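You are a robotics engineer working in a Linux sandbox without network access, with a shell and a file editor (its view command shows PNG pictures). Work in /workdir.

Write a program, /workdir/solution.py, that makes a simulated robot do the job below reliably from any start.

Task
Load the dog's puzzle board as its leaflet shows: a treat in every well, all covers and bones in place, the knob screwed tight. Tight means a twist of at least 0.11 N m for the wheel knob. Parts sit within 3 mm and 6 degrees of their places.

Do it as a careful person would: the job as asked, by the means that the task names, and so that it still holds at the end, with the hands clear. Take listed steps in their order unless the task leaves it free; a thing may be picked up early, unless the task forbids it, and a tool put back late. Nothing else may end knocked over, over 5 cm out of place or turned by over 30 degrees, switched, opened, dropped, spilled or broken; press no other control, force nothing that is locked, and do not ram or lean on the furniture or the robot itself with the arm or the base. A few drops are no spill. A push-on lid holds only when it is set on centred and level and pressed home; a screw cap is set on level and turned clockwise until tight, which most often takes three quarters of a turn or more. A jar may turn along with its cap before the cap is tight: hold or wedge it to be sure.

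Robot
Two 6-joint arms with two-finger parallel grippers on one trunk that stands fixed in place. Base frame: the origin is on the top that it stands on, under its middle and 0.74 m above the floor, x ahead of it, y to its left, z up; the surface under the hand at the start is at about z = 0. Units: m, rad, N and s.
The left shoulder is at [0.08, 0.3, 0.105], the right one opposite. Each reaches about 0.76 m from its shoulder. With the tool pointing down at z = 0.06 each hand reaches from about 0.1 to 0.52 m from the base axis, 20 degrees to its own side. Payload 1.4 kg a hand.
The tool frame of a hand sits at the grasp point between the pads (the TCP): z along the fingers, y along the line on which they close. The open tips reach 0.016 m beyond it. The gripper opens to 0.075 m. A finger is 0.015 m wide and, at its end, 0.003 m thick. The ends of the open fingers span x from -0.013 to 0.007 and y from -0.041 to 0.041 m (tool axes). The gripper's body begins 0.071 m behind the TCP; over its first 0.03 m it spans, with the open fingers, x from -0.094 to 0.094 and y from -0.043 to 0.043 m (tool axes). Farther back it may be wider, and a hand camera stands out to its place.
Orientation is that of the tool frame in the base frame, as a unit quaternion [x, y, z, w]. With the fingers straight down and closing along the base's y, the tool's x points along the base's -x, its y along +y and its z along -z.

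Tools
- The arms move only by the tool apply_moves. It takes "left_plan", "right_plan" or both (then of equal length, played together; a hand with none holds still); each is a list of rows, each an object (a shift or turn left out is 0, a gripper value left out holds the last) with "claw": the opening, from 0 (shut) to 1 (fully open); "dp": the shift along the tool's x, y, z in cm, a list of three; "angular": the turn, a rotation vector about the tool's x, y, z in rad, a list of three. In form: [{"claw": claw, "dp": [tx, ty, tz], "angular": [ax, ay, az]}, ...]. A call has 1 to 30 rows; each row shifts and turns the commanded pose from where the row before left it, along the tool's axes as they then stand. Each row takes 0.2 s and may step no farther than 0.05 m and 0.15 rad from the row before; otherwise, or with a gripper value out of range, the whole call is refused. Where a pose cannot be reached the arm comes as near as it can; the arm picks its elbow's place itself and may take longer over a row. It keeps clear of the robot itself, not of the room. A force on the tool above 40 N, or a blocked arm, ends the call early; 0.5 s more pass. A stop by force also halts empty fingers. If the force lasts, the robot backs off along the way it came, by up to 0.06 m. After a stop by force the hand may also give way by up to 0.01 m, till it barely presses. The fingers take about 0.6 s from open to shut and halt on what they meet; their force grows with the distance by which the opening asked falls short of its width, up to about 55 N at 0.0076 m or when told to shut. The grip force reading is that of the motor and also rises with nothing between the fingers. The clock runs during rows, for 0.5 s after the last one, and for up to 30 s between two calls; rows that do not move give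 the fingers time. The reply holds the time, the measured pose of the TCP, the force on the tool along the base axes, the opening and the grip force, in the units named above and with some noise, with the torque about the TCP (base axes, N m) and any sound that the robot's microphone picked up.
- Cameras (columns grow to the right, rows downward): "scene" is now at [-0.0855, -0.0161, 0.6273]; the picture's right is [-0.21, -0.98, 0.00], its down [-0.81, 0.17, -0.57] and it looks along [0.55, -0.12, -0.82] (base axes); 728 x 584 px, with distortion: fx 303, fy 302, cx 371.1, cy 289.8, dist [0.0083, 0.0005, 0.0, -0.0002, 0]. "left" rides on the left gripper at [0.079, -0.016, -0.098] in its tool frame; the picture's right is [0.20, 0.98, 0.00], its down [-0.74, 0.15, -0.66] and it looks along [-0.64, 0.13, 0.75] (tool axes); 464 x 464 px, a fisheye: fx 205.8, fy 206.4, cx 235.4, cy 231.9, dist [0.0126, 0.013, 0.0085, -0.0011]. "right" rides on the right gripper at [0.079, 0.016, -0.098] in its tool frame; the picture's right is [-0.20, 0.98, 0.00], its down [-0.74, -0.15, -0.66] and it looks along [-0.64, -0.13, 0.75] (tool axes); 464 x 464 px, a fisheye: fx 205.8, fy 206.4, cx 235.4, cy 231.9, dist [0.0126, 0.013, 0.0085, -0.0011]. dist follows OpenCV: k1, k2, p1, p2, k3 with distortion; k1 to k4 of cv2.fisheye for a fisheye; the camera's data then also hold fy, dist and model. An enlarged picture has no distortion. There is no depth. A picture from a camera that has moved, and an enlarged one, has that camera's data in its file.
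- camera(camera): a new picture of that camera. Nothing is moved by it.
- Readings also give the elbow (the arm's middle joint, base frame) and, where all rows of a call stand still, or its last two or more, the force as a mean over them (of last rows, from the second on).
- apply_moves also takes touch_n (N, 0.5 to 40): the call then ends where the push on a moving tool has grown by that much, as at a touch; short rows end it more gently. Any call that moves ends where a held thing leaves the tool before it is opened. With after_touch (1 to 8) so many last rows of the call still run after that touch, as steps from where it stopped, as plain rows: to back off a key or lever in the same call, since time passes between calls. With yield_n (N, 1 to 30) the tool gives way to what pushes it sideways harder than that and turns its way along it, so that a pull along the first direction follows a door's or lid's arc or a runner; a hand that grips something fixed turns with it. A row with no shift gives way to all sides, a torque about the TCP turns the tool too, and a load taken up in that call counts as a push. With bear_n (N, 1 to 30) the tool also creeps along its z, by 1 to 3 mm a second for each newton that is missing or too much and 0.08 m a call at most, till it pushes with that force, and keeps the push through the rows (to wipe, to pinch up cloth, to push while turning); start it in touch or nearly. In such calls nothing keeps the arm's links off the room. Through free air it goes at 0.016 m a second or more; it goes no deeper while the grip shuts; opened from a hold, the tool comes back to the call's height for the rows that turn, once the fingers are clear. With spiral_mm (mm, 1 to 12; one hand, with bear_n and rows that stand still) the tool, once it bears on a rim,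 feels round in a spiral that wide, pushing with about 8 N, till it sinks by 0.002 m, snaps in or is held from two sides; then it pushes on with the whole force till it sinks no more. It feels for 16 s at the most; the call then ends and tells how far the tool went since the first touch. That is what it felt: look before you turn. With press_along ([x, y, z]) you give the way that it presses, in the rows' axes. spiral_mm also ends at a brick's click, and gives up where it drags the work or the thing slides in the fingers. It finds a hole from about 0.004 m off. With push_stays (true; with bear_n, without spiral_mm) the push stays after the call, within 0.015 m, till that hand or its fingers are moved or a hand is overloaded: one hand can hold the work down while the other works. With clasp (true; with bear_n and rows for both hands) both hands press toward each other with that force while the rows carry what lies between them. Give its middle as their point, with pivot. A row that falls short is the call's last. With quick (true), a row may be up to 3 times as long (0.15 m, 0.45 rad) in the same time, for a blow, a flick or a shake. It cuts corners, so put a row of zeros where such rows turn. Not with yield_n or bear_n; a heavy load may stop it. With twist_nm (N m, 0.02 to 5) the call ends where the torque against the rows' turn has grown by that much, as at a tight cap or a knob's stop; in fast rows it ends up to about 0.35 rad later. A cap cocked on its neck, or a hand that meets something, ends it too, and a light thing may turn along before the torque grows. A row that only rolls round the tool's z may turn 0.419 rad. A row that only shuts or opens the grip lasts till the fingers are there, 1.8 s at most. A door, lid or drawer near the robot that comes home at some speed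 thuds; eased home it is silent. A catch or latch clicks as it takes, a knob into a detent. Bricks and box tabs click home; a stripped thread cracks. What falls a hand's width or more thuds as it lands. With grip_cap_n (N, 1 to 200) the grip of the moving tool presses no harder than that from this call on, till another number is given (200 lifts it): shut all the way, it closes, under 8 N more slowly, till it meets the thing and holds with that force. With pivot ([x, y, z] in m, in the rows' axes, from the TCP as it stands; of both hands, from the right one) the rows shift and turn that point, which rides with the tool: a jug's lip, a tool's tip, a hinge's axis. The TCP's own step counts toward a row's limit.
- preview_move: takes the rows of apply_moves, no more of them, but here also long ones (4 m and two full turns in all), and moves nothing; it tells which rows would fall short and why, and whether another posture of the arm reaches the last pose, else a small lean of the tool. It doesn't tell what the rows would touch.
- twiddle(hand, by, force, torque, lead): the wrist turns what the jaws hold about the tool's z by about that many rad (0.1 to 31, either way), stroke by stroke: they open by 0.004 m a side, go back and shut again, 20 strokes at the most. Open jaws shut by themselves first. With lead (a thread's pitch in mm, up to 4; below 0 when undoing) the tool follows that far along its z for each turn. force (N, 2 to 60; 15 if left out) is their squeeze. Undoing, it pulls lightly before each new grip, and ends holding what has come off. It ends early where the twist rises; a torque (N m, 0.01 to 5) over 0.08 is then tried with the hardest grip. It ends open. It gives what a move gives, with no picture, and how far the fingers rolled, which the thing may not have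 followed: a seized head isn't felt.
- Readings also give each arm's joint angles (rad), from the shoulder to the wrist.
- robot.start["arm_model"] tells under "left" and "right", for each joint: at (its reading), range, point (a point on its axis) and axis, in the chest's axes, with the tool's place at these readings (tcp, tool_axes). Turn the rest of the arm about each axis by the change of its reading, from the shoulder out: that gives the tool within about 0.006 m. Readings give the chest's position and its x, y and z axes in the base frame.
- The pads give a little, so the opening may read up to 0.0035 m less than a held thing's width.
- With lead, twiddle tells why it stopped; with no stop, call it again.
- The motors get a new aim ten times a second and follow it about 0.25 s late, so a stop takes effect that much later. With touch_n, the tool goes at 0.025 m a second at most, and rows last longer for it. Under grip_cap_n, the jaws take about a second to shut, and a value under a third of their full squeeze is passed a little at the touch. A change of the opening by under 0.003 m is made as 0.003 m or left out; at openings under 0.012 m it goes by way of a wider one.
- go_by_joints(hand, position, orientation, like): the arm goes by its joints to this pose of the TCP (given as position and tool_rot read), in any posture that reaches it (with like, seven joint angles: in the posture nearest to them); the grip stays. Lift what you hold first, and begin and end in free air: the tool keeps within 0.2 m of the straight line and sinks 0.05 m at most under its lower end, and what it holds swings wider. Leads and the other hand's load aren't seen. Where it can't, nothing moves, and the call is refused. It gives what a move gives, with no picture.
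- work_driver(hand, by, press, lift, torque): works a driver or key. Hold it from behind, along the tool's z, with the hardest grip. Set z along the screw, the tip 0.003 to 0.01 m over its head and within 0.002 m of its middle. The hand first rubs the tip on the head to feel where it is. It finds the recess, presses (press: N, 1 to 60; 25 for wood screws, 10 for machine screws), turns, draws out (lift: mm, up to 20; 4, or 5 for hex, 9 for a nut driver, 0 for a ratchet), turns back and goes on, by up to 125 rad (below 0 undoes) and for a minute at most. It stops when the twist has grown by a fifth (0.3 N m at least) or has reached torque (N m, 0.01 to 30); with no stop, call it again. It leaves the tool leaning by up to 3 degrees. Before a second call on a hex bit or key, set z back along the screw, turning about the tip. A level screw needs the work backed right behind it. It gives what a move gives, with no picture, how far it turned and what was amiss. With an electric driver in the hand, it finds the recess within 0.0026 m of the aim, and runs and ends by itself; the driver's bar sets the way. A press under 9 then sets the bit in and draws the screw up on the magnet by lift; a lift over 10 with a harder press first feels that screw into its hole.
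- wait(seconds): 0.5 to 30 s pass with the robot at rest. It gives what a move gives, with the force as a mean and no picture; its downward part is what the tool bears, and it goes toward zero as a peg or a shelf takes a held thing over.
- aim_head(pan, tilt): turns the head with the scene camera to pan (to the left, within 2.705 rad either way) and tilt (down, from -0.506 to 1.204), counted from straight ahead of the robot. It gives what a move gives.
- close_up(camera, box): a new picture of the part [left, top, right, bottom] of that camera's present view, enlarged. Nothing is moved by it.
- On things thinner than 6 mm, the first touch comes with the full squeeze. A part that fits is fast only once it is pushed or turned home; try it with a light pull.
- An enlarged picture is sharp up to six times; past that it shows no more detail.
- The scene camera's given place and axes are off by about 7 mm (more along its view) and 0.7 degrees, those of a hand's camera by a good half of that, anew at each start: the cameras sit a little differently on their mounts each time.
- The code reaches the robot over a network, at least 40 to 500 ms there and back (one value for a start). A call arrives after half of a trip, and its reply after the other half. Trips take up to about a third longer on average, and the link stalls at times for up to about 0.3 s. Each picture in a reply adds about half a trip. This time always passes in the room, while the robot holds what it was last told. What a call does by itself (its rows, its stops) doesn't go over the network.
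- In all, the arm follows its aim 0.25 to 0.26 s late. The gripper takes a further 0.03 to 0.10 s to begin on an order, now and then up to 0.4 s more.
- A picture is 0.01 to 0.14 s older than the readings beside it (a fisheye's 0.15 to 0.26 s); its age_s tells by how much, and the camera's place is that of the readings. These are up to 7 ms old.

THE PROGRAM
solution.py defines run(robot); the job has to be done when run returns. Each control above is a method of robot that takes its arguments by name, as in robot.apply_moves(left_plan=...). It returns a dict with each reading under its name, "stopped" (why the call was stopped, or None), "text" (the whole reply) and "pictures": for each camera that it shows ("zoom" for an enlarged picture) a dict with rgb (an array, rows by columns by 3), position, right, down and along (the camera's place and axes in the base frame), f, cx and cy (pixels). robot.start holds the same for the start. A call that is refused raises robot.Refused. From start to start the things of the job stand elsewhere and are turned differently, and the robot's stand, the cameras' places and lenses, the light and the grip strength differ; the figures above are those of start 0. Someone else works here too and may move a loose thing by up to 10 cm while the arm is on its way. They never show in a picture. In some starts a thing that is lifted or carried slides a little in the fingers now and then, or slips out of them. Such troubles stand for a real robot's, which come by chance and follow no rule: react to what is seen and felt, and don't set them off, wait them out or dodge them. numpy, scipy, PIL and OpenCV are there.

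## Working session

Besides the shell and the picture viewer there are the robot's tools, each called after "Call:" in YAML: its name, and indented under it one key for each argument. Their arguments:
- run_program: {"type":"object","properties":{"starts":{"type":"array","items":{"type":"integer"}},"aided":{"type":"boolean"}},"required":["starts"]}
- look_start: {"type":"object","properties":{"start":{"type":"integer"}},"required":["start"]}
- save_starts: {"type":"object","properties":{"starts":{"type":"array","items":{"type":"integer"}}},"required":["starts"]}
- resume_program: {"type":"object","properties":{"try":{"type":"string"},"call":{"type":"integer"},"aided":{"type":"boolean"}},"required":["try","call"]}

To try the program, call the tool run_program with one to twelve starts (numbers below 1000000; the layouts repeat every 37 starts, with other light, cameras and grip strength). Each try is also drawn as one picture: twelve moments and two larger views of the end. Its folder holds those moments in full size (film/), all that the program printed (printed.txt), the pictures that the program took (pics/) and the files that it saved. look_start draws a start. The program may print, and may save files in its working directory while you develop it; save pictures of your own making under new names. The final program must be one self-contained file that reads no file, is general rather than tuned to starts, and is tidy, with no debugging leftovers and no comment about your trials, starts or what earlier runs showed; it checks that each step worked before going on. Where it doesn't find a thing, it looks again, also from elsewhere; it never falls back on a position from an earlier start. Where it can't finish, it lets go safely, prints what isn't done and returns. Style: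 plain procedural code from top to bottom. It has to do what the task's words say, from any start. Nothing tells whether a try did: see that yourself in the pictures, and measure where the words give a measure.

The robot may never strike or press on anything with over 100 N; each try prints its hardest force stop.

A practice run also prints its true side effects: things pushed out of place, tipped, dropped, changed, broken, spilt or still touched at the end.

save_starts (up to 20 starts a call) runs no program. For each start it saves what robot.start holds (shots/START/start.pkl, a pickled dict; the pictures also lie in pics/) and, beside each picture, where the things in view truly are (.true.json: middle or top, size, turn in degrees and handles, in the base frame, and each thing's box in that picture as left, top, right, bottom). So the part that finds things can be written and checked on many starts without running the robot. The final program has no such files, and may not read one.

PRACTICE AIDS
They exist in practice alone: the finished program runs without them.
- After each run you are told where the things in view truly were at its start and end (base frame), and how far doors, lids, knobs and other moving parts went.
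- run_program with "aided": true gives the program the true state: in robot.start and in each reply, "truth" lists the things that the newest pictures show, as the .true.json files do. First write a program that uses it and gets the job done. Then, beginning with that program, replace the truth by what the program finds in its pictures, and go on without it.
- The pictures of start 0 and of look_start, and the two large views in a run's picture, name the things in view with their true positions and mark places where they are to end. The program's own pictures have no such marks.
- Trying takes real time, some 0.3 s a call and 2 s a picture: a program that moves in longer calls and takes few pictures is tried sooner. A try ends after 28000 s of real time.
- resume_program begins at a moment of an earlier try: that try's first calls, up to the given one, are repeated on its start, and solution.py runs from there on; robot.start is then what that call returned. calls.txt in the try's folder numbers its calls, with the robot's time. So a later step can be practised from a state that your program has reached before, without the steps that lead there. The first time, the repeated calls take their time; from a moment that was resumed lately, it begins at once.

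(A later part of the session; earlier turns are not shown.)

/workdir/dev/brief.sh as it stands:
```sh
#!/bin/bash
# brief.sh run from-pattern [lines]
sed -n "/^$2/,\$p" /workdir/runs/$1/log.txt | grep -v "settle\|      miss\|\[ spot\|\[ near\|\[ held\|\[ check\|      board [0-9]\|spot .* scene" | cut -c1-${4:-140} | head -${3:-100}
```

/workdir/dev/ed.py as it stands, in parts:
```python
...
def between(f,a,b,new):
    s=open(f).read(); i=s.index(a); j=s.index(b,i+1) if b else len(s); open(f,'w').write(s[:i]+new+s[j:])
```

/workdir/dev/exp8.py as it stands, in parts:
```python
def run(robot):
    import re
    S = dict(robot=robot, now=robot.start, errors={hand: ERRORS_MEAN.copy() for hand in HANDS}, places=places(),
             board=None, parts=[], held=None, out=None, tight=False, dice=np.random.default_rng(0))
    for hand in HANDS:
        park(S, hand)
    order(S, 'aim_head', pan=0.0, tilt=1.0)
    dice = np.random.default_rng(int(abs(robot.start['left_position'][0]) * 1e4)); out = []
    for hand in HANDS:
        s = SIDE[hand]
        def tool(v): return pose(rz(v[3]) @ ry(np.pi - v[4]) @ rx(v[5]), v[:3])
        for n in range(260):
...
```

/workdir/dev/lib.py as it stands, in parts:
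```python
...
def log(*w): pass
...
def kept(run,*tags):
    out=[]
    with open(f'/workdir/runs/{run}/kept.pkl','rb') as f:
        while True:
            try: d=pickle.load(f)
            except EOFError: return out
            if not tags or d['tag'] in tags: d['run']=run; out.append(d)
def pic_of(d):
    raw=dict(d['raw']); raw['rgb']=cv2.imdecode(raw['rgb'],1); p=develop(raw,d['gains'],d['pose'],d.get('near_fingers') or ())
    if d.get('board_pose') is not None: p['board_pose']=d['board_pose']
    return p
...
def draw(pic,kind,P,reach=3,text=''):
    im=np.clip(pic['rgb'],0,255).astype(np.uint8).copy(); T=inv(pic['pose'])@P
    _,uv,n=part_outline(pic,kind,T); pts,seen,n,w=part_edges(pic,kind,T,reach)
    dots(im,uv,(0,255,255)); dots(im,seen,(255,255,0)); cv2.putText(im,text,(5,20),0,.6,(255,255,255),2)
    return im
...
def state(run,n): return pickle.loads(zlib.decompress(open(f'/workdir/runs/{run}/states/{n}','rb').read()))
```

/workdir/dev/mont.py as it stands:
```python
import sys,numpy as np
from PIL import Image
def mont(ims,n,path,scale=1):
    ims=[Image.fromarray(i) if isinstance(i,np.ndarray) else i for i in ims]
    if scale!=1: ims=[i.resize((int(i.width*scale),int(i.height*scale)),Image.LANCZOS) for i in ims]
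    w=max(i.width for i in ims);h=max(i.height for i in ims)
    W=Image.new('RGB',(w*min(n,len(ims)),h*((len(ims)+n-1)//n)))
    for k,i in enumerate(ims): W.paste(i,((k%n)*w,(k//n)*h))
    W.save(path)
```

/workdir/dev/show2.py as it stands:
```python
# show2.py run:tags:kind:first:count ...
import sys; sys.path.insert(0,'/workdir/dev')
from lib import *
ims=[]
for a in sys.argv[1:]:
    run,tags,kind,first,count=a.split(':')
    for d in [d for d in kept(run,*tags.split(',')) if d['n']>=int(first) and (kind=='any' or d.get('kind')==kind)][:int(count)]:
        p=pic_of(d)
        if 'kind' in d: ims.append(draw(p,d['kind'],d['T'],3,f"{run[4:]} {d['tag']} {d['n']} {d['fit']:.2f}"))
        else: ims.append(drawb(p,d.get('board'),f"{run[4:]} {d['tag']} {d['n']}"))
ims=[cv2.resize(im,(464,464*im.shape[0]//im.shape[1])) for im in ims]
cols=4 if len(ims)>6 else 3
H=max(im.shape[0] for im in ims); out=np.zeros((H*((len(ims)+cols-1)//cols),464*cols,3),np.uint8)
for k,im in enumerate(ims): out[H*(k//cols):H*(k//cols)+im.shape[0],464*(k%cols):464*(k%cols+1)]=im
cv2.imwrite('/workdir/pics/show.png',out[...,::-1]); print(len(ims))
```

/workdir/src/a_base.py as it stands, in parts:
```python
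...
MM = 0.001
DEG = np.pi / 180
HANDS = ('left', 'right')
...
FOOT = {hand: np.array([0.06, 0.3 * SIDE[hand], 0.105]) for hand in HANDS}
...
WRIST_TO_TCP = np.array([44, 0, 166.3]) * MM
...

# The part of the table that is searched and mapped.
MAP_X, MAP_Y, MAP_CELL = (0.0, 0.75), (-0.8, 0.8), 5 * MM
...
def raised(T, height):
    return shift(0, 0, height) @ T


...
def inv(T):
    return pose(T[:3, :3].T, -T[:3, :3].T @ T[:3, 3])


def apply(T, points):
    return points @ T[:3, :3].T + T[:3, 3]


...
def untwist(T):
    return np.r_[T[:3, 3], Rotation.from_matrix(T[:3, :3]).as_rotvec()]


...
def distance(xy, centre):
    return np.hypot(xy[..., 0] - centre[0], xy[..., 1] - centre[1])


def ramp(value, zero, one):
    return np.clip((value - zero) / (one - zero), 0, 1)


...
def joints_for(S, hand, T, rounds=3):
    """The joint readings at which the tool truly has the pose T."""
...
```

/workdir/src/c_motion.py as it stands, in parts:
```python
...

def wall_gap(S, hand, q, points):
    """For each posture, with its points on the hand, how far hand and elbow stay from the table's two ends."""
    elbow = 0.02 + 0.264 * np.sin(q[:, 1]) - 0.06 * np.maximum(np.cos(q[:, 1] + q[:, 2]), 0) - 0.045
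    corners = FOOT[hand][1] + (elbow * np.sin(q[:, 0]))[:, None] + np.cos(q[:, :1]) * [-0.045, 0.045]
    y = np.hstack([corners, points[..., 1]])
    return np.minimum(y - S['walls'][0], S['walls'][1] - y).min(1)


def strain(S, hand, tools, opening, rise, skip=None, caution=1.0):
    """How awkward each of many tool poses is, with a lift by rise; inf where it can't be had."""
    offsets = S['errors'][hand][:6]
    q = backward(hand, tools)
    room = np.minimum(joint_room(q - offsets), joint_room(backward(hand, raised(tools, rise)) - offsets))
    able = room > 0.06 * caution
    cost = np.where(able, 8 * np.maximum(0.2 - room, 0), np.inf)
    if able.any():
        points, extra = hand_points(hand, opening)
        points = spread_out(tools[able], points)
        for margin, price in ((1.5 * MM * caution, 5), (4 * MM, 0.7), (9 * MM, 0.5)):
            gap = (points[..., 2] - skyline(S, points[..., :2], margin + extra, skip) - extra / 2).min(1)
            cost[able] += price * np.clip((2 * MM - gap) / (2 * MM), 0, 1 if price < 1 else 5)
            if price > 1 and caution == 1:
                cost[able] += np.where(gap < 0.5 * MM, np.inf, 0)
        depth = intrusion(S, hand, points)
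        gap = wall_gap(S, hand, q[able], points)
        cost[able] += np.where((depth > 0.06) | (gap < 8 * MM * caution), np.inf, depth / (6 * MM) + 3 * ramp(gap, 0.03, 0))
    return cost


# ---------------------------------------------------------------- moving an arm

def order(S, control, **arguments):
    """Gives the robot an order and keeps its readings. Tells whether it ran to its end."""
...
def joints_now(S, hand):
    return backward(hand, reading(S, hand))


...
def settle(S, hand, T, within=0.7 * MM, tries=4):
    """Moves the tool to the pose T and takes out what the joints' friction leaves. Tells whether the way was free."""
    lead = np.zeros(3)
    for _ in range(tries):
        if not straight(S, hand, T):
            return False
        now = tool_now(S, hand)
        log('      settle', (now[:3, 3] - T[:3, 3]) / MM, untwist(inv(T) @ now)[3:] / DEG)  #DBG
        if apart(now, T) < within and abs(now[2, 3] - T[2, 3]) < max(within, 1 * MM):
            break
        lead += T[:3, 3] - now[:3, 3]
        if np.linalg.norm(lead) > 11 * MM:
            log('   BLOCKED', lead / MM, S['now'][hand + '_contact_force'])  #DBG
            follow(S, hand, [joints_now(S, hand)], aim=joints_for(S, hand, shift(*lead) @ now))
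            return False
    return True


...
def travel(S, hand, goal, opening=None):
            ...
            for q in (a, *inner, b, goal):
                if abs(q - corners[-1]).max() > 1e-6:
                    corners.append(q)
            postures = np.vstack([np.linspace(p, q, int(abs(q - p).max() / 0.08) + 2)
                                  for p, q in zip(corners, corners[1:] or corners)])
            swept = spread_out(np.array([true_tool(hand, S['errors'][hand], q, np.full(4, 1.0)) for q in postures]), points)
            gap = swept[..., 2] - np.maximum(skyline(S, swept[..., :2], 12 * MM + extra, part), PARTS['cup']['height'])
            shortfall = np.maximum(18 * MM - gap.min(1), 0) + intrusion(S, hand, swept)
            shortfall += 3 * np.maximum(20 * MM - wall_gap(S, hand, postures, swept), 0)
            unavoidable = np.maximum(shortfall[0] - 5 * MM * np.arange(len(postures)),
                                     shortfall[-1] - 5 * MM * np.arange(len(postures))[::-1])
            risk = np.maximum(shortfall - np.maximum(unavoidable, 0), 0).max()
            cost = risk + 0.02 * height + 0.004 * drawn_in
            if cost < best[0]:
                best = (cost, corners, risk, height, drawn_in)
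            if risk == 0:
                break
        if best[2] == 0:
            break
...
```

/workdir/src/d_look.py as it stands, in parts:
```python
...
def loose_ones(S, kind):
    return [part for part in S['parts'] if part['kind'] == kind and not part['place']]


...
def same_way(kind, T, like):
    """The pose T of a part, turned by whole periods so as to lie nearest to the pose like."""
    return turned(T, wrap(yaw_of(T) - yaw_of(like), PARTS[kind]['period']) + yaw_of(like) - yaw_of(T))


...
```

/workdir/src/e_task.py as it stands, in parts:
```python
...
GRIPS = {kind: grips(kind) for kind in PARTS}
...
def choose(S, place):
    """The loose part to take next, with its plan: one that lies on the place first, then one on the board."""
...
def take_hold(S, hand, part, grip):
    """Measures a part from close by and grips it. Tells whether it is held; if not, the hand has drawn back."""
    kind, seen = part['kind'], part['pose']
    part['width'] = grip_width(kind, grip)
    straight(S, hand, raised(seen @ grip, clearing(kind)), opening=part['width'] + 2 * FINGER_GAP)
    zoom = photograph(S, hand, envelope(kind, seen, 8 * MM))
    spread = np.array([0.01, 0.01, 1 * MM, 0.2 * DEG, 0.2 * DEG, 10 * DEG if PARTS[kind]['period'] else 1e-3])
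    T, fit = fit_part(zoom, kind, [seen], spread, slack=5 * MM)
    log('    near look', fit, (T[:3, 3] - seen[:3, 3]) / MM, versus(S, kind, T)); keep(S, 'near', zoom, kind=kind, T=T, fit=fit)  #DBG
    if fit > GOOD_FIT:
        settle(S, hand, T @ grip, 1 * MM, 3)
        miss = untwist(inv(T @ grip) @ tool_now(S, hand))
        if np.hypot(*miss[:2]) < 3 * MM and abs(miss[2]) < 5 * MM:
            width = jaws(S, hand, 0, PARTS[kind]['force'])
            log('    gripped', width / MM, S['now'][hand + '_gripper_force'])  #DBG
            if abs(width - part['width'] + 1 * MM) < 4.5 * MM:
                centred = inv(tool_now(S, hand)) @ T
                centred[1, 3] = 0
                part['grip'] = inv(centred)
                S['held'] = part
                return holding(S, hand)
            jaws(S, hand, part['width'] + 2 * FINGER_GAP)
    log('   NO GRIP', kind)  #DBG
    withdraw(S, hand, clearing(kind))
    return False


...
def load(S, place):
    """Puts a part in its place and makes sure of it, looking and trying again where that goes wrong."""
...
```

```bash
cd /workdir && python - <<'E'
import sys; sys.path.insert(0,'dev'); from ed import *
sub(A,'''# The part of the table that is searched''','''# The balls that the robot keeps off its own body, in mm: x, y, z in the tool's frame, and radius.
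HAND_BALLS = np.array([(x, side * y, z, radius) for side in (-1, 1) for x, y, z, radius in (
    (-6, 38, -8, 26), (-48, 43, -35, 22), (-79, 52, -73, 25), (-79, 0, -73, 25), (0, 60, -62, 18),
    (86, 12, -121, 25), (-42, 0, -165, 38), (-52, 53, -235, 43))])

# The part of the table that is searched''')
between(C,'def wall_gap','def strain','''def wall_gap(S, hand, q, points):
    """For each posture, with its points on the hand, how far hand and elbow stay from the table's two ends."""
    elbow = 0.02 + 0.264 * np.sin(q[:, 1]) - 0.06 * np.maximum(np.cos(q[:, 1] + q[:, 2]), 0) - 0.045
    corners = FOOT[hand][1] + (elbow * np.sin(q[:, 0]))[:, None] + np.cos(q[:, :1]) * [-0.045, 0.045]
    y = np.hstack([corners, points[..., 1]])
    return np.minimum(y - S['walls'][0], S['walls'][1] - y).min(1)


def body_gap(hand, q):
    """For each set of joint readings, how far the hand stays from the arm's foot, the upper arm and the mast."""
    upper, fore, wrist = (Rotation.from_euler('ZY', np.c_[q[:, 0], pitch]) for pitch in np.cumsum(q[:, 1:4], 1).T)
    outward = np.c_[np.cos(q[:, 0]), np.sin(q[:, 0]), np.zeros(len(q))]
    shoulder = FOOT[hand] + 0.02 * outward
    elbow = shoulder + upper.apply([0, 0, 0.264])
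    centre = elbow + fore.apply([-0.06, 0, 0.245]) + wrist.apply([0, 0, 0.074])
    axes = (wrist * Rotation.from_euler('XZ', q[:, 4:])).as_matrix()
    balls = centre[:, None] + (HAND_BALLS[:, :3] * MM + WRIST_TO_TCP) @ np.swapaxes(axes, 1, 2)
    rods = [(FOOT[hand] - [0.032, 0, 0.105], FOOT[hand] - [0, 0, 0.038] - 0.068 * outward, 0.107),
            (shoulder, elbow, 0.036), (np.array([0.035, 0, 0]), np.array([-0.175, 0, 0.5]), 0.022)]
    gaps = []
    for a, b, radius in rods:
        toward, along = balls - a[..., None, :], (b - a)[..., None, :]
        share = np.clip((toward * along).sum(-1) / (along * along).sum(-1), 0, 1)
        gaps.append(np.linalg.norm(toward - share[..., None] * along, axis=-1) - radius - HAND_BALLS[:, 3] * MM)
    return np.min(gaps, (0, 2))


''')
sub(C,'''        cost[able] += np.where((depth > 0.06) | (gap < 8 * MM * caution), np.inf, depth / (6 * MM) + 3 * ramp(gap, 0.03, 0))
    return cost
''','''        cost[able] += np.where((depth > 0.06) | (gap < 8 * MM * caution), np.inf, depth / (6 * MM) + 3 * ramp(gap, 0.03, 0))
        cost[able] += 16 * ramp(body_gap(hand, q[able] - offsets), 22 * MM, -18 * MM) ** 2
    for T in S['shunned'][hand]:
        unlike = np.sum((tools - T)[:, :3] ** 2 * [8, 8, 8, 1600], (1, 2))
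        cost += 5 * np.exp(-unlike)
    return cost
''')
sub(C,'''            log('   BLOCKED', lead / MM, S['now'][hand + '_contact_force'])  #DBG
''','''            log('   BLOCKED', lead / MM, S['now'][hand + '_contact_force'], body_gap(hand, joints_now(S, hand)[None]) / MM)  #DBG
            S['shunned'][hand].append(T)
''')
sub(C,'''            shortfall += 3 * np.maximum(20 * MM - wall_gap(S, hand, postures, swept), 0)
''','''            shortfall += 3 * np.maximum(20 * MM - wall_gap(S, hand, postures, swept), 0)
            shortfall += np.maximum(5 * MM - body_gap(hand, postures), 0)
''')
sub(E_,'''    log('   NO GRIP', kind)  #DBG
''','''    log('   NO GRIP', kind)  #DBG
    S['shunned'][hand].append(seen @ grip)
''')
sub(E_,'''             board=None, parts=[], held=None, out=None, tight=False, dice=np.random.default_rng(0))''','''             shunned={hand: [] for hand in HANDS}, board=None, parts=[], held=None, out=None, tight=False,
             dice=np.random.default_rng(0))''')
sub(C,'''    """How awkward each of many tool poses is, with a lift by rise; inf where it can't be had."""''','''    """How awkward each of many tool poses is, with a lift by rise; inf where it can't be had.

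    Poses like those at which the hand has failed before count as more awkward."""''')
E
cat > dev/coll5.py <<'E'
from lib import *
d=np.load('/tmp/coll.npz'); T,s,Q,J,y=[d[k] for k in 'TsQJy']
m=T[:,1,3]*s>-0.125; T,s,Q,J,y=[v[m] for v in (T,s,Q,J,y)]
cm=np.where(s>0,body_gap('left',Q),body_gap('right',Q))*1000
print('missed',np.array([(cm[y]>k).mean()*100 for k in (0,5,10,15,25)]),'false',np.array([(cm[~y]<k).mean()*100 for k in (-10,-5,0,5,10,15)]))
for lo in range(-30,30,5):
    k=(cm>lo)&(cm<=lo+5); print(lo,k.sum(),y[k].mean())
E
cd dev; python coll5.py; for r in 1 9 10; do grep -n " time .* call" ../runs/018_start$r/log.txt | tail -14 | head -4; done
```

```text
missed [12.13  5.22  2.26  1.13  0.28] false [ 0.9   1.65  2.95  5.29  8.83 12.64]
-30 63 0.8253968253968254
-25 70 0.8
-20 117 0.6837606837606838
-15 149 0.6912751677852349
-10 218 0.536697247706422
-5 296 0.40540540540540543
0 365 0.13424657534246576
5 499 0.04208416833667335
10 524 0.015267175572519083
15 538 0.0055762081784386614
20 606 0.0049504950495049506
25 622 0.0
573:slider 2 time 931.5 call 609
677:bone 1 time 1045.0 call 708
707:bone 2 time 1074.8 call 736
717:bone 2 time 1084.5 call 745
494:cup 1 time 866.8 call 513
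581:cup 1 time 946.3 call 575
593:cup 2 time 953.4 call 586
602:cup 2 time 970.8 call 594
189:treat 4 time 225.0 call 162
211:treat 5 time 249.4 call 183
231:treat 6 time 272.6 call 202
240:treat 6 time 282.5 call 210
```

```bash
cd /workdir && cat > dev/replan.py <<'E'
from lib import *
def log(*w): print(*[np.round(x,2) if isinstance(x,(np.ndarray,float)) else x for x in w])
import lib; lib.log=log
for a in sys.argv[1:]:
    run,n,name=a.split(':'); S=state(run,n); S.setdefault('shunned',{h:[] for h in HANDS})
    for part in S['parts']:
        if part['place']: part['place']=next(p for p in S['places'] if p['name']==part['place']['name'])
    place=next(p for p in S['places'] if p['name']==name.replace('_',' '))
    t=time.time(); part,hand,grip,spot=choose(S,place)
    print(a,round(time.time()-t,1),'s gap at pick',body_gap(hand,joints_for(S,hand,part['pose']@grip)[None])*1000,joints_for(S,hand,part['pose']@grip)/DEG)
E
cd dev; python replan.py 018_start1:736:bone_2 018_start9:586:cup_2 018_start10:202:treat_6; ./brief.sh 018_start10 "treat 6" 30; ./brief.sh 018_start9 "cup 1" 100 | cut -c1-130
```

```text
  plan left 2.7 tilt 23.0 turn 180.0 from [ 136.12 -180.57    0.86] via False
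018_start1:736:bone_2 0.1 s gap at pick [57.18] [-81.45  36.27  77.41  41.57  -2.53 -12.11]
  plan right 3.18 tilt 23.0 turn -30.0 from [75.56 -0.91 -1.36] via False
018_start9:586:cup_2 0.7 s gap at pick [14.52] [ 63.9    5.05 126.81  43.33 -25.39  96.59]
  plan left 1.81 tilt 16.0 turn 50.0 from [253.81 342.3    3.32] via False
018_start10:202:treat_6 0.2 s gap at pick [32.17] [ 10.04 -17.76 142.1   45.02 -12.07 -37.45]
treat 6 time 272.6 call 202
  plan left 1.81 tilt 16.0 turn -0.0 from [253.81 342.3    3.32] via False
    travel left risk 0.0 height 0.06 in 0.0
    spot treat left [258.81 345.3 ] 4.0 fit 0.96 vs [8.0, -0.3, 1.3, 0.0]
    near look 0.97 [ 0.03  0.05 -0.04] vs [8.0, -0.3, 1.3, 0.0]
   BLOCKED [ -0.21  -0.43 -18.45] [-0.3, -0.4, 0.4]
   NO GRIP treat
treat 6 time 282.5 call 210
  plan left 1.81 tilt 16.0 turn -0.0 from [254.   343.69   5.32] via False
    travel left risk 0.0 height 0.06 in 0.0
    spot treat left [259.   344.69] 4.0 fit 0.98 vs [8.3, -0.9, 1.3, 0.0]
    near look 0.98 [-0.21  0.7   0.15] vs [8.1, -0.2, 1.4, 0.0]
   BLOCKED [ -0.5   -0.22 -16.69] [-0.5, -0.1, 1.0]
   NO GRIP treat
treat 6 time 289.7 call 218
  plan left 1.81 tilt 16.0 turn -0.0 from [254.27 343.07   5.28] via False
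    travel left risk 0.0 height 0.06 in 0.0
    spot treat left [257.27 344.07] 4.0 fit 0.98 vs [8.3, -0.7, 0.8, 0.0]
    near look 0.97 [-0.43  0.09  0.86] vs [7.9, -0.7, 1.7, 0.0]
   BLOCKED [ -0.54  -0.21 -17.66] [-0.8, 1.3, 0.2]
   NO GRIP treat
treat 6 time 297.0 call 226
  plan left 1.81 tilt 16.0 turn -0.0 from [254.35 343.26   4.79] via False
    travel left risk 0.0 height 0.06 in 0.0
    spot treat left [259.35 344.26] 4.0 fit 0.97 vs [8.7, -0.7, 0.9, 0.0]
    near look 0.97 [-0.66  0.69  0.38] vs [8.0, -0.0, 1.3, 0.0]
   BLOCKED [ -0.35  -0.08 -18.14] [-0.1, -0.2, 1.1]
   NO GRIP treat
treat 6 time 304.3 call 234
  plan left 1.81 tilt 16.0 turn -0.0 from [254.67 343.26   4.92] via False
cup 1 time 866.8 call 513
  plan left 1.31 tilt 16.0 turn -0.0 from [527.66 235.06   0.68] via False
    travel left risk 11.85 height 0.06 in 0.5
    spot cup left [523.06 234.86] 0.0 fit 0.88 vs [-15.6, 8.2, 1.2, 0.0]
    near look 0.64 [-0.51  0.11  0.21] vs [-16.1, 8.4, 1.4, 0.0]
    gripped 39.0 13.8
    travel left risk 0.0 height 0.12 in 0.5
      held search
      held 0.49 [-1.59 -0.01  0.48 -0.26 -0.2   0.  ]
     miss [-1.97  0.99 13.29 -0.25  0.81  0.27]
      held search
      held 0.51 [-3.05  0.17  3.48 -0.65  2.34  0.06]
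     miss [ 3.03  0.71 -2.67  0.68  2.33  0.11]
      held search
      held 0.52 [ 0.08 -0.04 -0.29 -0.16 -0.01  0.  ]
     miss [ 2.33 -1.4   5.36  0.1  -0.74 -0.11]
      held search
      held 0.5 [ 0.12 -0.16 -0.04 -0.27 -0.39  0.  ]
     miss [ 0.55 -1.16  1.29  0.06 -0.99  0.04]
      held search
      held 0.38 [-0.83  0.19  0.7   0.19  3.01 -0.02]
     miss [-0.89  0.26 -3.87 -0.11  0.44  0.12]
      held search
      held 0.51 [ 0.1  -0.02 -0.04 -0.14 -0.4   0.  ]
     miss [ 0.05  1.16  0.2   0.26 -0.49  0.25]
      held search
      held 0.52 [ 0.32 -0.19 -0.73 -0.02 -0.14  0.  ]
     miss [ 0.17  1.2   3.9   0.26 -0.53  0.37]
      held search
      held 0.54 [-0.13  0.18  0.38 -0.   -0.03  0.  ]
     miss [ 0.75  0.78  0.51  0.19 -0.1   0.01]
      pressed [ 0.28 -0.74  4.97] [1.5, -0.6, 2.4]
      held search
      held 0.4 [ 6.49 -0.45  1.82  0.2  -0.9  -0.  ]
     miss [ 1.35 -0.5  -0.73 -0.09 -0.65 -0.06]
     check left cup 1 0.47 [ 0.38 -0.19  0.05  0.13  0.46  0.  ] vs [-12.2, 3.4, -0.2, 0.0]
cup 1 time 946.3 call 575
  board from head 0.89
  survey board vs [-11.8, 3.5, 0.0, 1.0] tray [350. 215.] 90.0
  walls (np.float64(-0.8), np.float64(0.4050000000000009))
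  survey found {'treat': 7, 'wheel': 1, 'knob': 1, 'cup': 2, 'slider': 2, 'bone': 2}
     check scene cup 1 0.92 [ 0.27 -0.28 -0.38  0.04 -0.11 -0.  ] vs [-11.0, 4.2, -0.4, 0.0]
cup 2 time 953.4 call 586
  plan left 2.65 tilt 16.0 turn 30.0 from [75.56 -0.91 -1.36] via False
    travel left risk 7.34 height 0.06 in 0.5
    spot cup left [75.36 -1.11] 0.0 fit 0.86 vs [-13.4, 0.3, 1.0, 0.0]
    near look 0.87 [-0.79  0.04  0.29] vs [-14.2, 0.4, 1.3, 0.0]
   BLOCKED [ -0.12   0.49 -18.42] [-0.9, 0.2, 0.1]
   NO GRIP cup
cup 2 time 970.8 call 594
  plan left 2.52 tilt 8.0 turn 30.0 from [74.6  -1.67  1.  ] via False
    travel left risk 0.0 height 0.06 in 0.0
    spot cup left [74.4  -1.87] 0.0 fit 0.94 vs [-14.3, 0.2, 0.9, 0.0]
    near look 0.95 [ 0.33  0.33 -0.01] vs [-14.0, 0.6, 0.9, 0.0]
   BLOCKED [  1.21   0.76 -22.19] [0.0, -0.1, 2.7]
   NO GRIP cup
cup 2 time 979.5 call 602
  plan left 2.66 tilt 8.0 turn 30.0 from [73.66 -1.76  0.92] via False
    travel left risk 0.0 height 0.06 in 0.0
    spot cup left [75.66 -1.96] 0.0 fit 0.91 vs [-13.0, 0.4, 0.8, 0.0]
    near look 0.94 [0.08 0.32 0.12] vs [-12.9, 0.7, 0.9, 0.0]
   BLOCKED [ -0.03   0.04 -21.01] [-1.2, 0.4, -0.1]
   NO GRIP cup
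cup 2 time 988.1 call 610
  plan left 2.45 tilt 16.0 turn 30.0 from [75.   -1.58  0.8 ] via False
    travel left risk 0.0 height 0.06 in 0.0
    spot cup left [77.    0.42] 0.0 fit 0.88 vs [-13.3, 0.7, 1.1, 0.0]
    near look 0.89 [ 0.   -0.13  0.03] vs [-13.3, 0.5, 1.1, 0.0]
   BLOCKED [  0.38  -0.65 -18.36] [-0.6, -0.5, 1.1]
   NO GRIP cup
cup 2 time 997.0 call 618
  plan left 2.63 tilt 16.0 turn 30.0 from [74.71 -1.33  1.05] via False
    travel left risk 0.0 height 0.06 in 0.0
    spot cup left [76.71  0.67] 0.0 fit 0.87 vs [-13.2, 0.4, 1.0, 0.0]
    near look 0.87 [-0.6   0.11 -0.03] vs [-13.8, 0.5, 1.0, 0.0]
   BLOCKED [ -0.05  -0.73 -18.74] [0.7, 0.0, 0.3]
   NO GRIP cup
cup 2 time 1005.7 call 626
  plan left 2.49 tilt 16.0 turn 30.0 from [74.77 -1.64  1.02] via False
    travel left risk 0.0 height 0.06 in 0.0
    spot cup left [76.77  0.36] 0.0 fit 0.89 vs [-13.4, 0.3, 0.8, 0.0]
    near look 0.9 [-0.42  0.15  0.22] vs [-13.8, 0.5, 1.0, 0.0]
   BLOCKED [ -0.47   0.98 -18.28] [0.4, -0.7, 0.4]
   NO GRIP cup
cup 2 time 1014.4 call 634
  plan left 2.54 tilt 8.0 turn 30.0 from [74.61 -1.65  0.77] via False
    travel left risk 0.0 height 0.06 in 0.0
    spot cup left [76.61  0.35] 0.0 fit 0.92 vs [-14.0, 0.4, 1.0, 0.0]
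    near look 0.94 [ 0.17 -0.1  -0.05] vs [-13.8, 0.3, 1.0, 0.0]
   BLOCKED [  0.53  -0.48 -21.9 ] [0.0, 0.1, 0.6]
   NO GRIP cup
cup 2 time 1023.2 call 642
  plan left 2.68 tilt 8.0 turn 30.0 from [74.03 -1.56  1.01] via False
    travel left risk 0.0 height 0.06 in 0.0
    spot cup left [76.03 -1.76] 0.0 fit 0.93 vs [-13.2, 0.5, 0.5, 0.0]
    near look 0.93 [0.51 0.06 0.4 ] vs [-12.7, 0.6, 0.9, 0.0]
   BLOCKED [  0.33   0.21 -19.83] [0.2, 0.2, 0.6]
   NO GRIP cup
cup 2 time 1032.0 call 650
  plan left 2.58 tilt 16.0 turn 30.0 from [74.8  -1.46  0.51] via False
```

```bash
cd /workdir && cat > dev/t1.py <<'E'
from lib import *
for run,n,hand,kind,xy,ti,k in (('018_start10',202,'left','treat',(254,342),3,0),('018_start9',586,'left','cup',(75,-1),3,3),('018_start9',586,'left','cup',(75,-1),1,3),('018_start1',736,'right','bone',(136,-180),None,None)):
    S=state(run,n); part=min(loose_ones(S,kind),key=lambda p:distance(np.array(xy)*MM,p['pose'][:2,3]))
    if ti is None: continue
    for up in (0,0.006,0.02):
        q=joints_for(S,hand,raised(part['pose']@GRIPS[kind][ti,k],up)); print(run,q/DEG,body_gap(hand,q[None])*1000, S['errors'][hand][:6]/DEG)
E
cd dev; python t1.py; ./brief.sh 018_start1 "bone 2" 8; python show2.py 018_start9:near,held,check:cup:190:12
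```

```text
018_start10 [ 11.95 -19.06 143.17  42.15   1.44  12.86] [-3.66] [ 0.93  0.47 -0.71 -1.4   2.45 -0.55]
018_start10 [ 11.96 -19.6  142.07  43.79   1.44  12.87] [-1.8] [ 0.93  0.47 -0.71 -1.4   2.45 -0.55]
018_start10 [ 11.99 -20.67 139.42  47.5    1.45  12.9 ] [3.13] [ 0.93  0.47 -0.71 -1.4   2.45 -0.55]
018_start9 [ -88.4    11.47  110.2    60.8   -10.87 -118.48] [-15.6] [ 0.29  0.79 -0.06  3.78 -2.37 -0.46]
018_start9 [ -88.38   11.05  109.28   62.14  -10.87 -118.47] [-13.31] [ 0.29  0.79 -0.06  3.78 -2.37 -0.46]
018_start9 [ -88.34   10.19  107.     65.26  -10.87 -118.43] [-7.92] [ 0.29  0.79 -0.06  3.78 -2.37 -0.46]
018_start9 [ -84.      8.1   114.61   55.34   -4.06 -113.41] [-11.63] [ 0.29  0.79 -0.06  3.78 -2.37 -0.46]
018_start9 [ -83.98    7.66  113.68   56.71   -4.06 -113.39] [-9.34] [ 0.29  0.79 -0.06  3.78 -2.37 -0.46]
018_start9 [ -83.94    6.74  111.39   59.9    -4.06 -113.35] [-3.95] [ 0.29  0.79 -0.06  3.78 -2.37 -0.46]
bone 2 time 1074.8 call 736
  plan right 0.22 tilt 0.0 turn -0.0 from [ 136.12 -180.57    0.86] via False
    travel right risk 0.0 height 0.06 in 0.0
    spot bone right [ 137.72 -184.57] 0.0 fit 1.0 vs [-4.0, -0.6, 1.0, 0.6]
    near look 1.0 [-0.05  0.23 -0.17] vs [-4.0, -0.4, 0.8, 0.5]
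   BLOCKED [  1.52   3.29 -16.39] [0.3, 1.4, 0.5]
   NO GRIP bone
bone 2 time 1084.5 call 745
12
```

View /workdir/pics/show.png

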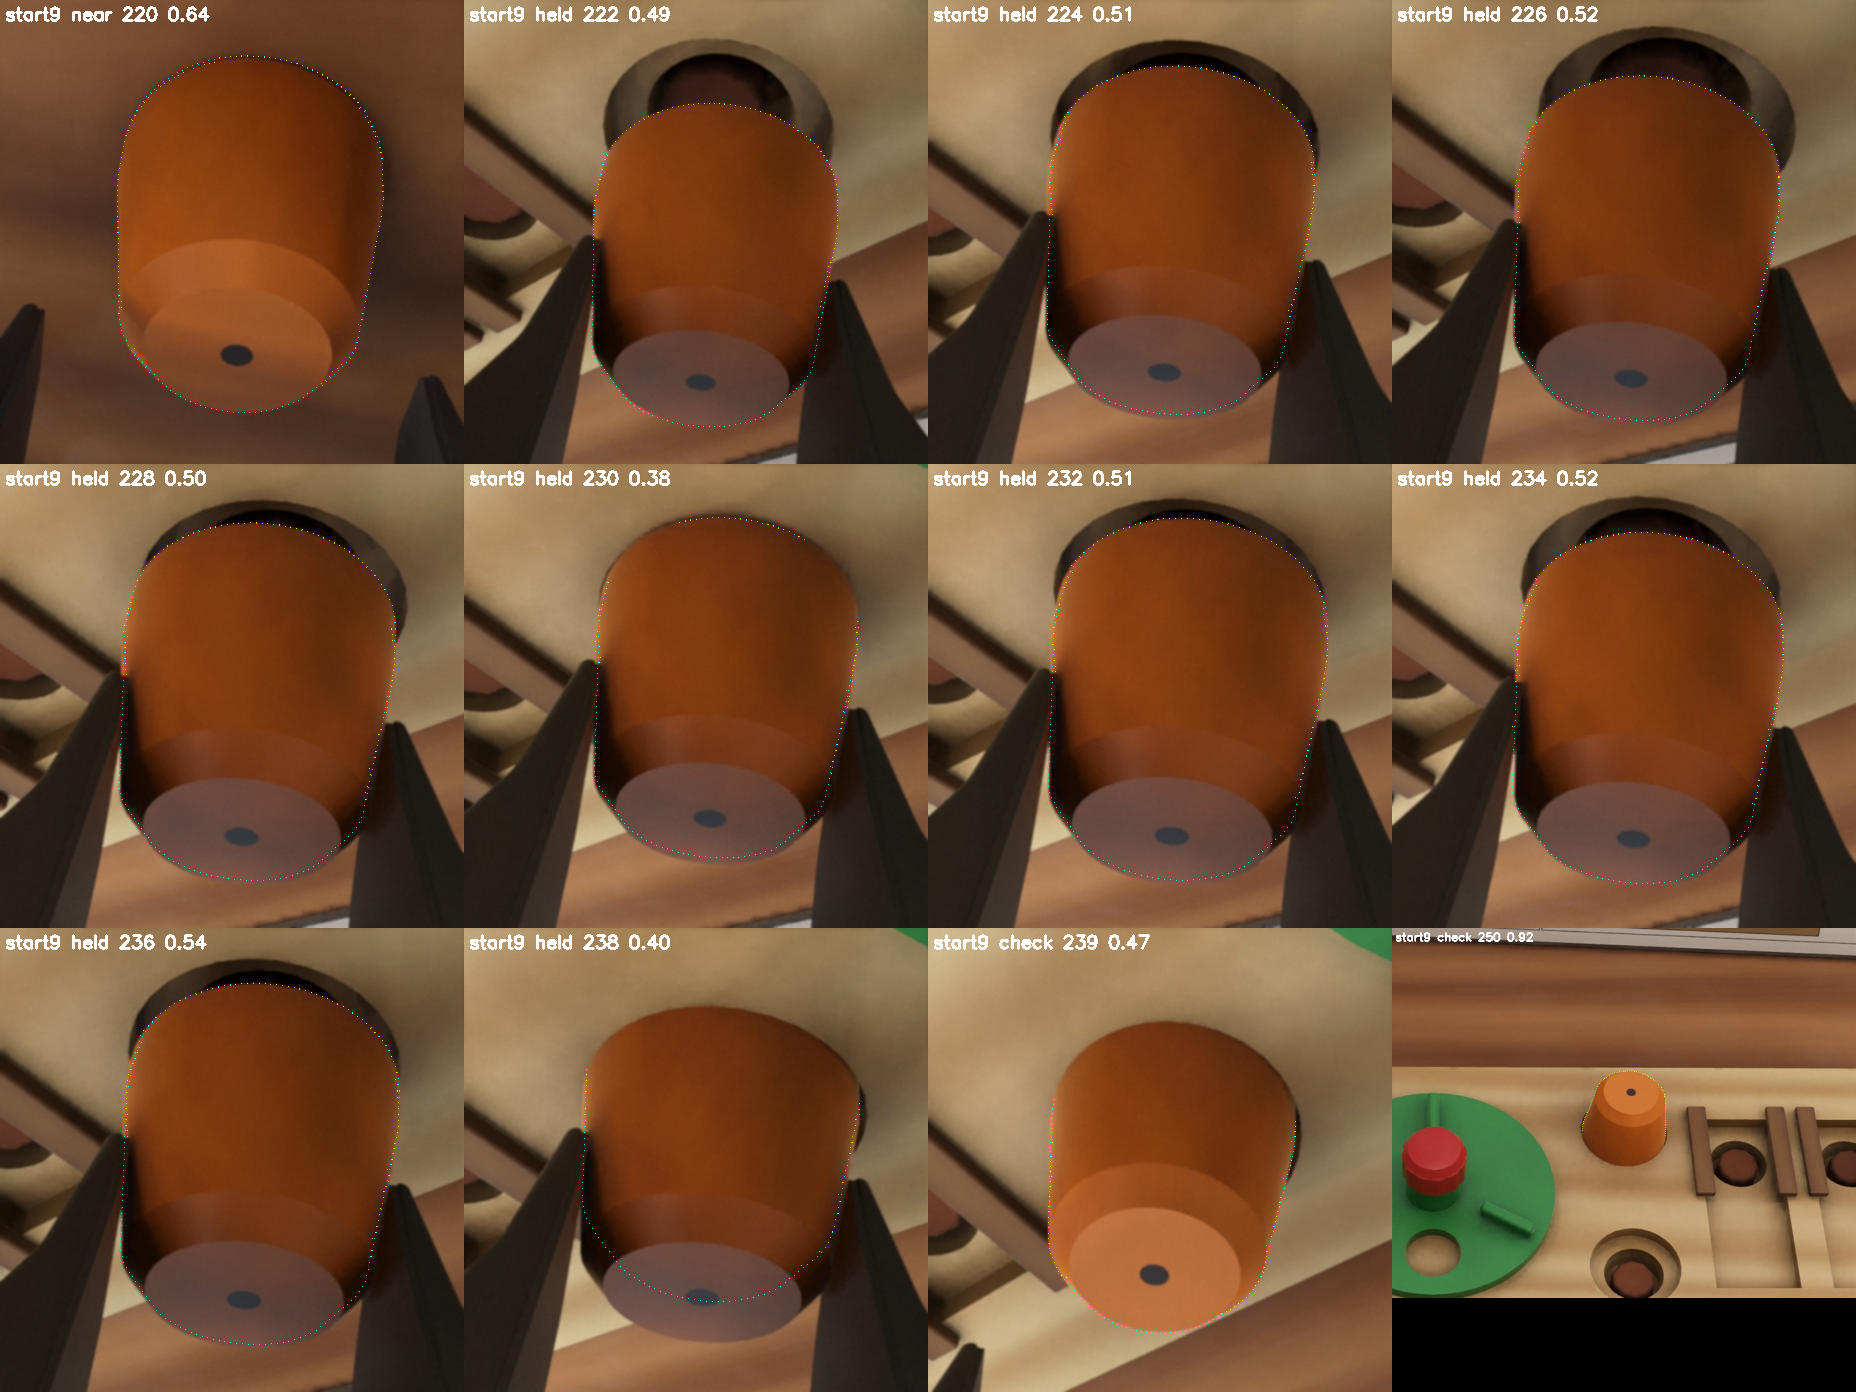

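```bash
cd /workdir && for r in 0 1 2 3 5 6 7 8 9 10 11 12 13; do [ -f runs/018_start$r/log.txt ] && grep -B2 "NOT SEATED" runs/018_start$r/log.txt | grep "check" | grep -v "\[ check" | sed "s/^ */$r /" | cut -c1-150; done; echo; for r in 0 1 2 3 5 6 7 8 9 10 11 12 13; do [ -f runs/018_start$r/log.txt ] && grep -A1 "^ *check .* 0\.[0-5][0-9]* \[" runs/018_start$r/log.txt | paste - - - | sed "s/^ */$r /" | cut -c1-160; done; cat dev/refit.py
```

```text
1 check scene treat 2 0.8 [ 0.97 -1.25 -0.06  0.09 -0.07  0.  ] vs [-3.8, 0.3, -0.1, 0.0]
1 check scene treat 3 0.93 [ 2.68 -4.68  4.72  9.64 -7.92  0.37] vs [-5.8, -1.2, 4.7, 0.0]
3 check left cup 2 0.74 [-0.72  2.9   0.12  0.81  1.48 -0.  ] vs [-3.2, 2.2, 0.7, 0.0]
5 check right slider 1 0.98 [ 4.05 -1.03  5.27 -0.96  6.81  4.12] vs [-11.8, -7.1, 5.2, 3.3]
5 check right slider 2 0.86 [ 0.33 -0.41  3.71  0.87  4.41  2.91] vs [-13.1, -2.3, 3.5, 2.2]
5 check right slider 2 0.89 [-2.96 -0.38  4.77 -2.5  -1.63 -0.71] vs [-12.7, 1.1, 4.9, -1.5]
8 check scene cup 1 0.91 [ 0.56  0.55 -0.31 -0.02 -0.01  0.  ] vs [3.6, 6.7, -0.3, 0.0]
8 check scene cup 2 0.95 [ 2.33  4.48 -8.83 -2.29  1.85  0.08] vs [8.2, 2.4, -8.8, 0.0]
8 check right slider 2 0.83 [ 3.26 -0.49  4.94 -2.99  2.    1.11] vs [7.7, 1.7, 5.3, 3.1]
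9 check right wheel 0.99 [-0.34  0.36  0.28  0.03 -0.08  7.35] vs [-14.2, 4.1, 0.4, 1.4]
9 check left wheel 0.99 [-0.33  0.5   0.11 -0.15 -0.07  7.36] vs [-14.2, 3.8, -0.2, 1.0]
11 check right slider 2 0.97 [ 0.32 -0.3   3.6   0.55  5.96  3.76] vs [-2.3, 0.0, 3.6, 4.3]
11 check right slider 2 0.82 [0.86 0.49 1.65 3.51 2.29 1.36] vs [-1.0, -0.5, 1.8, 1.8]
12 check scene knob 1.0 [-0.09  0.43 -0.24 -0.01  0.03 -0.  ] vs [-0.8, 3.7, -0.2, 0.0]
12 check scene cup 1 0.97 [-0.44  8.31 -9.09 -0.71  0.47 -0.  ] vs [6.8, 4.9, -9.1, 0.0]
12 check scene cup 2 0.92 [ 0.41  4.75 -7.87 -2.63 -1.9  -0.25] vs [4.3, 2.2, -7.9, 0.0]

0 check scene cup 2 0.02 [-2.16 -0.07 -0.    0.   -0.04 -0.  ] vs [-84.1, 11.0, -0.0, 0.0]	        [ check 216 ]	--
0 check right cup 2 0.02 [-0.01 -0.18 -0.    0.17 -0.01 -0.  ] vs [-84.6, 8.9, 0.0, 0.0]	        [ check 217 ]	
3 check scene cup 1 0.11 [-0.45  2.44 -0.   -0.02  0.02 -0.  ] vs [-5.9, -127.6, 26.0, 0.0]	        [ check 207 ]	--
3 check left cup 1 0.0 [ 1.11  5.19 -1.52  0.   -0.   -0.  ] vs [-3.9, -125.7, 24.7, 0.0]	        [ check 208 ]	--
3 check scene cup 2 0.49 [ 0.31 -1.3  -0.31  0.23  0.22 -0.  ] vs [-1.4, 1.7, -0.3, 0.0]	        [ check 313 ]	--
3 check scene cup 2 0.51 [ 0.33 -1.3  -0.32  0.23  0.17 -0.  ] vs [-1.4, 1.7, -0.3, 0.0]	        [ check 324 ]	
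5 check scene slider 1 0.0 [-0.    2.42  0.02  0.01  0.   -0.03] vs [-7.2, -3.4, 0.0, -0.8]	        [ check 306 ]	     check scene slider 2 0.0 [ 0.01  2.4   0.
5 [ check 307 ]		
7 check scene slider 1 0.0 [ 0.06  2.35  0.02  0.34  0.   -0.12] vs [-6.3, 2.6, 0.0, 1.0]	        [ check 326 ]	     check scene slider 2 0.04 [ 0.    2.32  0.0
7 [ check 327 ]		
8 check scene slider 1 0.44 [0.   0.62 0.03 0.31 0.01 0.05] vs [5.6, 5.9, 0.0, 2.2]	        [ check 336 ]	     check scene slider 2 0.13 [ 0.12  3.19  0.02 -0.0
8 [ check 337 ]		
9 check left cup 1 0.47 [ 0.38 -0.19  0.05  0.13  0.46  0.  ] vs [-12.2, 3.4, -0.2, 0.0]	        [ check 239 ]	
11 check scene slider 1 0.29 [ 0.   -0.93 -0.01 -0.   -0.    0.06] vs [-3.3, 1.6, -0.0, 0.7]	        [ check 305 ]	     check scene slider 2 0.05 [ 0.04  3.09  
11 [ check 306 ]		
12 check scene slider 1 0.09 [-0.02  3.26  0.02 -0.02  0.   -0.54] vs [3.2, 4.5, 0.0, 0.3]	        [ check 301 ]	     check scene slider 2 0.36 [-0.    0.51  0.
12 [ check 302 ]	--	     check right slider 2 0.11 [ 0.01  1.89  0.01 -0.01 -0.    0.84] vs [3.1, 5.2, 0.4, 1.6]
12 [ check 311 ]	--	     check scene slider 2 0.36 [-0.    0.52  0.    0.    0.   -0.25] vs [1.3, 4.5, 0.0, 0.6]
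12 [ check 318 ]		
13 check scene bone 1 0.11 [-0.88  3.97 -0.03  0.04 -0.09  0.87] vs [-102.6, 240.7, 26.0, -50.9]	        [ check 254 ]	--
13 check left bone 1 0.02 [-5.77  2.75  0.04 -0.12 -0.02  7.05] vs [-101.1, 235.7, 26.3, -44.8]	        [ check 255 ]	--
13 check scene bone 2 0.1 [-0.73  4.02 -0.02 -0.02  0.02 -0.82] vs [-25.9, 54.5, -0.0, -1.6]	        [ check 306 ]	--
13 check left bone 2 0.02 [ 0.98  1.93  0.01  0.    0.03 -3.82] vs [-23.7, 56.4, 0.6, -4.8]	        [ check 307 ]	
# refit.py runs tags kind : fit again with the present code
import sys; sys.path.insert(0,'/workdir/dev')
from lib import *
import lib
runs,tags,kind=sys.argv[1].split(','),sys.argv[2].split(','),sys.argv[3]
for run in runs:
    rows=[]
    for d in kept(run,*tags):
        if d.get('kind')!=kind: continue
        p=pic_of(d)
        if d['tag']=='check':
            spread = np.array([5 * MM, 5 * MM, 0.5 * MM, 0.7 * DEG, 0.7 * DEG, 10 * DEG if PARTS[kind]['period'] else 0.01 * DEG])
            T,fit=fit_part(p,kind,[d['prior']],spread,slack=4*MM)
        elif d['tag']=='held':
            S=dict(held=dict(kind=kind,grip=inv(d['prior'])@d['tool'],pose=d['prior']))
            lib.tool_now=lambda S,h: d["tool"]
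            got={}
            lib.keep=lambda S,tag,pic,**m: got.update(m)
            measure_held(S,d['hand'],p); T,fit=got['T'],got['fit']
        else:
            T,fit=fit_standing(p,kind,d['T'][:2,3],d['T'][2,3])
        ch=untwist(inv(d['T'])@T)/np.repeat([MM,DEG],3)
        rows.append((d['fit'],fit))
        if abs(fit-d['fit'])>0.08 or abs(ch).max()>1 or len(sys.argv)>4: print(run,d['tag'],d['n'],f"{d['fit']:.2f} -> {fit:.2f}",ch.round(1), (untwist(inv(p['board_pose'])@T)/np.repeat([MM,DEG],3)).round(1)[[0,2]], round(lean_of(inv(p['board_pose'])@T)/DEG,1))
    if rows: print(run,len(rows),np.mean(rows,0),np.min(rows,0))
```

```bash
cd /workdir/dev && python - <<'E'
from lib import *
ims=[]
for run,sel in (('018_start5',('slider',)),('018_start7',('slider',)),('018_start8',('slider','cup')),('018_start11',('slider',)),('018_start12',('slider','cup')),('018_start3',('cup',)),('018_start1',('treat',))):
    for d in kept(run,'check'):
        if d['kind'] not in sel: continue
        off=untwist(inv(d['prior'])@same_way(d['kind'],d['T'],d['prior']))
        if (d['fit']<0.55 and d['kind']!='treat') or abs(off[2])>2.2*MM or np.hypot(*off[:2])>(2.2 if d['kind']!='treat' else 5)*MM:
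            print(run,d['n'],d['kind'],round(d['fit'],2),off/np.repeat([MM,DEG],3))
            ims.append(draw(pic_of(d),d['kind'],d['T'],3,f"{run[4:]} {d['n']} {d['fit']:.2f}"))
ims=[cv2.resize(im,(380,380*im.shape[0]//im.shape[1])) for im in ims][:25]
cols=5; H=380; out=np.zeros((H*((len(ims)+cols-1)//cols),380*cols,3),np.uint8)
for k,im in enumerate(ims): out[H*(k//cols):H*(k//cols)+im.shape[0],380*(k%cols):380*(k%cols+1)]=im
cv2.imwrite('/workdir/pics/show.png',out[...,::-1]); print(len(ims))
E
```

```text
018_start5 256 slider 0.98 [ 4.05 -1.03  5.27 -0.96  6.81  4.12]
018_start5 271 slider 0.86 [ 0.33 -0.41  3.71  0.87  4.41  2.91]
018_start5 306 slider 0.0 [-0.    2.42  0.02  0.01  0.   -0.03]
018_start5 307 slider 0.0 [ 0.01  2.4   0.02  0.01 -0.    0.12]
018_start5 312 slider 0.89 [-2.96 -0.38  4.77 -2.5  -1.63 -0.71]
018_start7 326 slider 0.0 [ 0.06  2.35  0.02  0.34  0.   -0.12]
018_start7 327 slider 0.04 [ 0.    2.32  0.02 -0.01  0.01 -1.94]
018_start8 335 cup 0.95 [ 2.33  4.48 -8.83 -2.29  1.85  0.  ]
018_start8 336 slider 0.44 [0.   0.62 0.03 0.31 0.01 0.05]
018_start8 337 slider 0.13 [ 0.12  3.19  0.02 -0.02 -0.01  2.72]
018_start8 344 slider 0.83 [ 3.26 -0.49  4.94 -2.99  2.    1.11]
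018_start11 272 slider 0.97 [ 0.32 -0.3   3.6   0.55  5.96  3.76]
018_start11 305 slider 0.29 [ 0.   -0.93 -0.01 -0.   -0.    0.06]
018_start11 306 slider 0.05 [ 0.04  3.09  0.02 -0.02 -0.    1.26]
018_start12 299 cup 0.97 [-0.44  8.31 -9.09 -0.71  0.47 -0.  ]
018_start12 300 cup 0.92 [ 0.41  4.75 -7.87 -2.63 -1.9  -0.  ]
018_start12 301 slider 0.09 [-0.02  3.26  0.02 -0.02  0.   -0.54]
018_start12 302 slider 0.36 [-0.    0.51  0.    0.    0.   -0.24]
018_start12 311 slider 0.11 [ 0.01  1.89  0.01 -0.01 -0.    0.84]
018_start12 318 slider 0.36 [-0.    0.52  0.    0.    0.   -0.25]
018_start3 207 cup 0.11 [-0.45  2.44 -0.   -0.02  0.02 -0.  ]
018_start3 208 cup 0.0 [ 1.11  5.19 -1.52  0.   -0.   -0.  ]
018_start3 241 cup 0.74 [-0.72  2.9   0.12  0.81  1.48 -0.01]
018_start3 313 cup 0.49 [ 0.31 -1.3  -0.31  0.23  0.22 -0.  ]
018_start3 324 cup 0.51 [ 0.33 -1.3  -0.32  0.23  0.17  0.  ]
018_start1 147 treat 0.93 [ 2.68 -4.68  4.72  9.66 -7.89 -0.  ]
25
```

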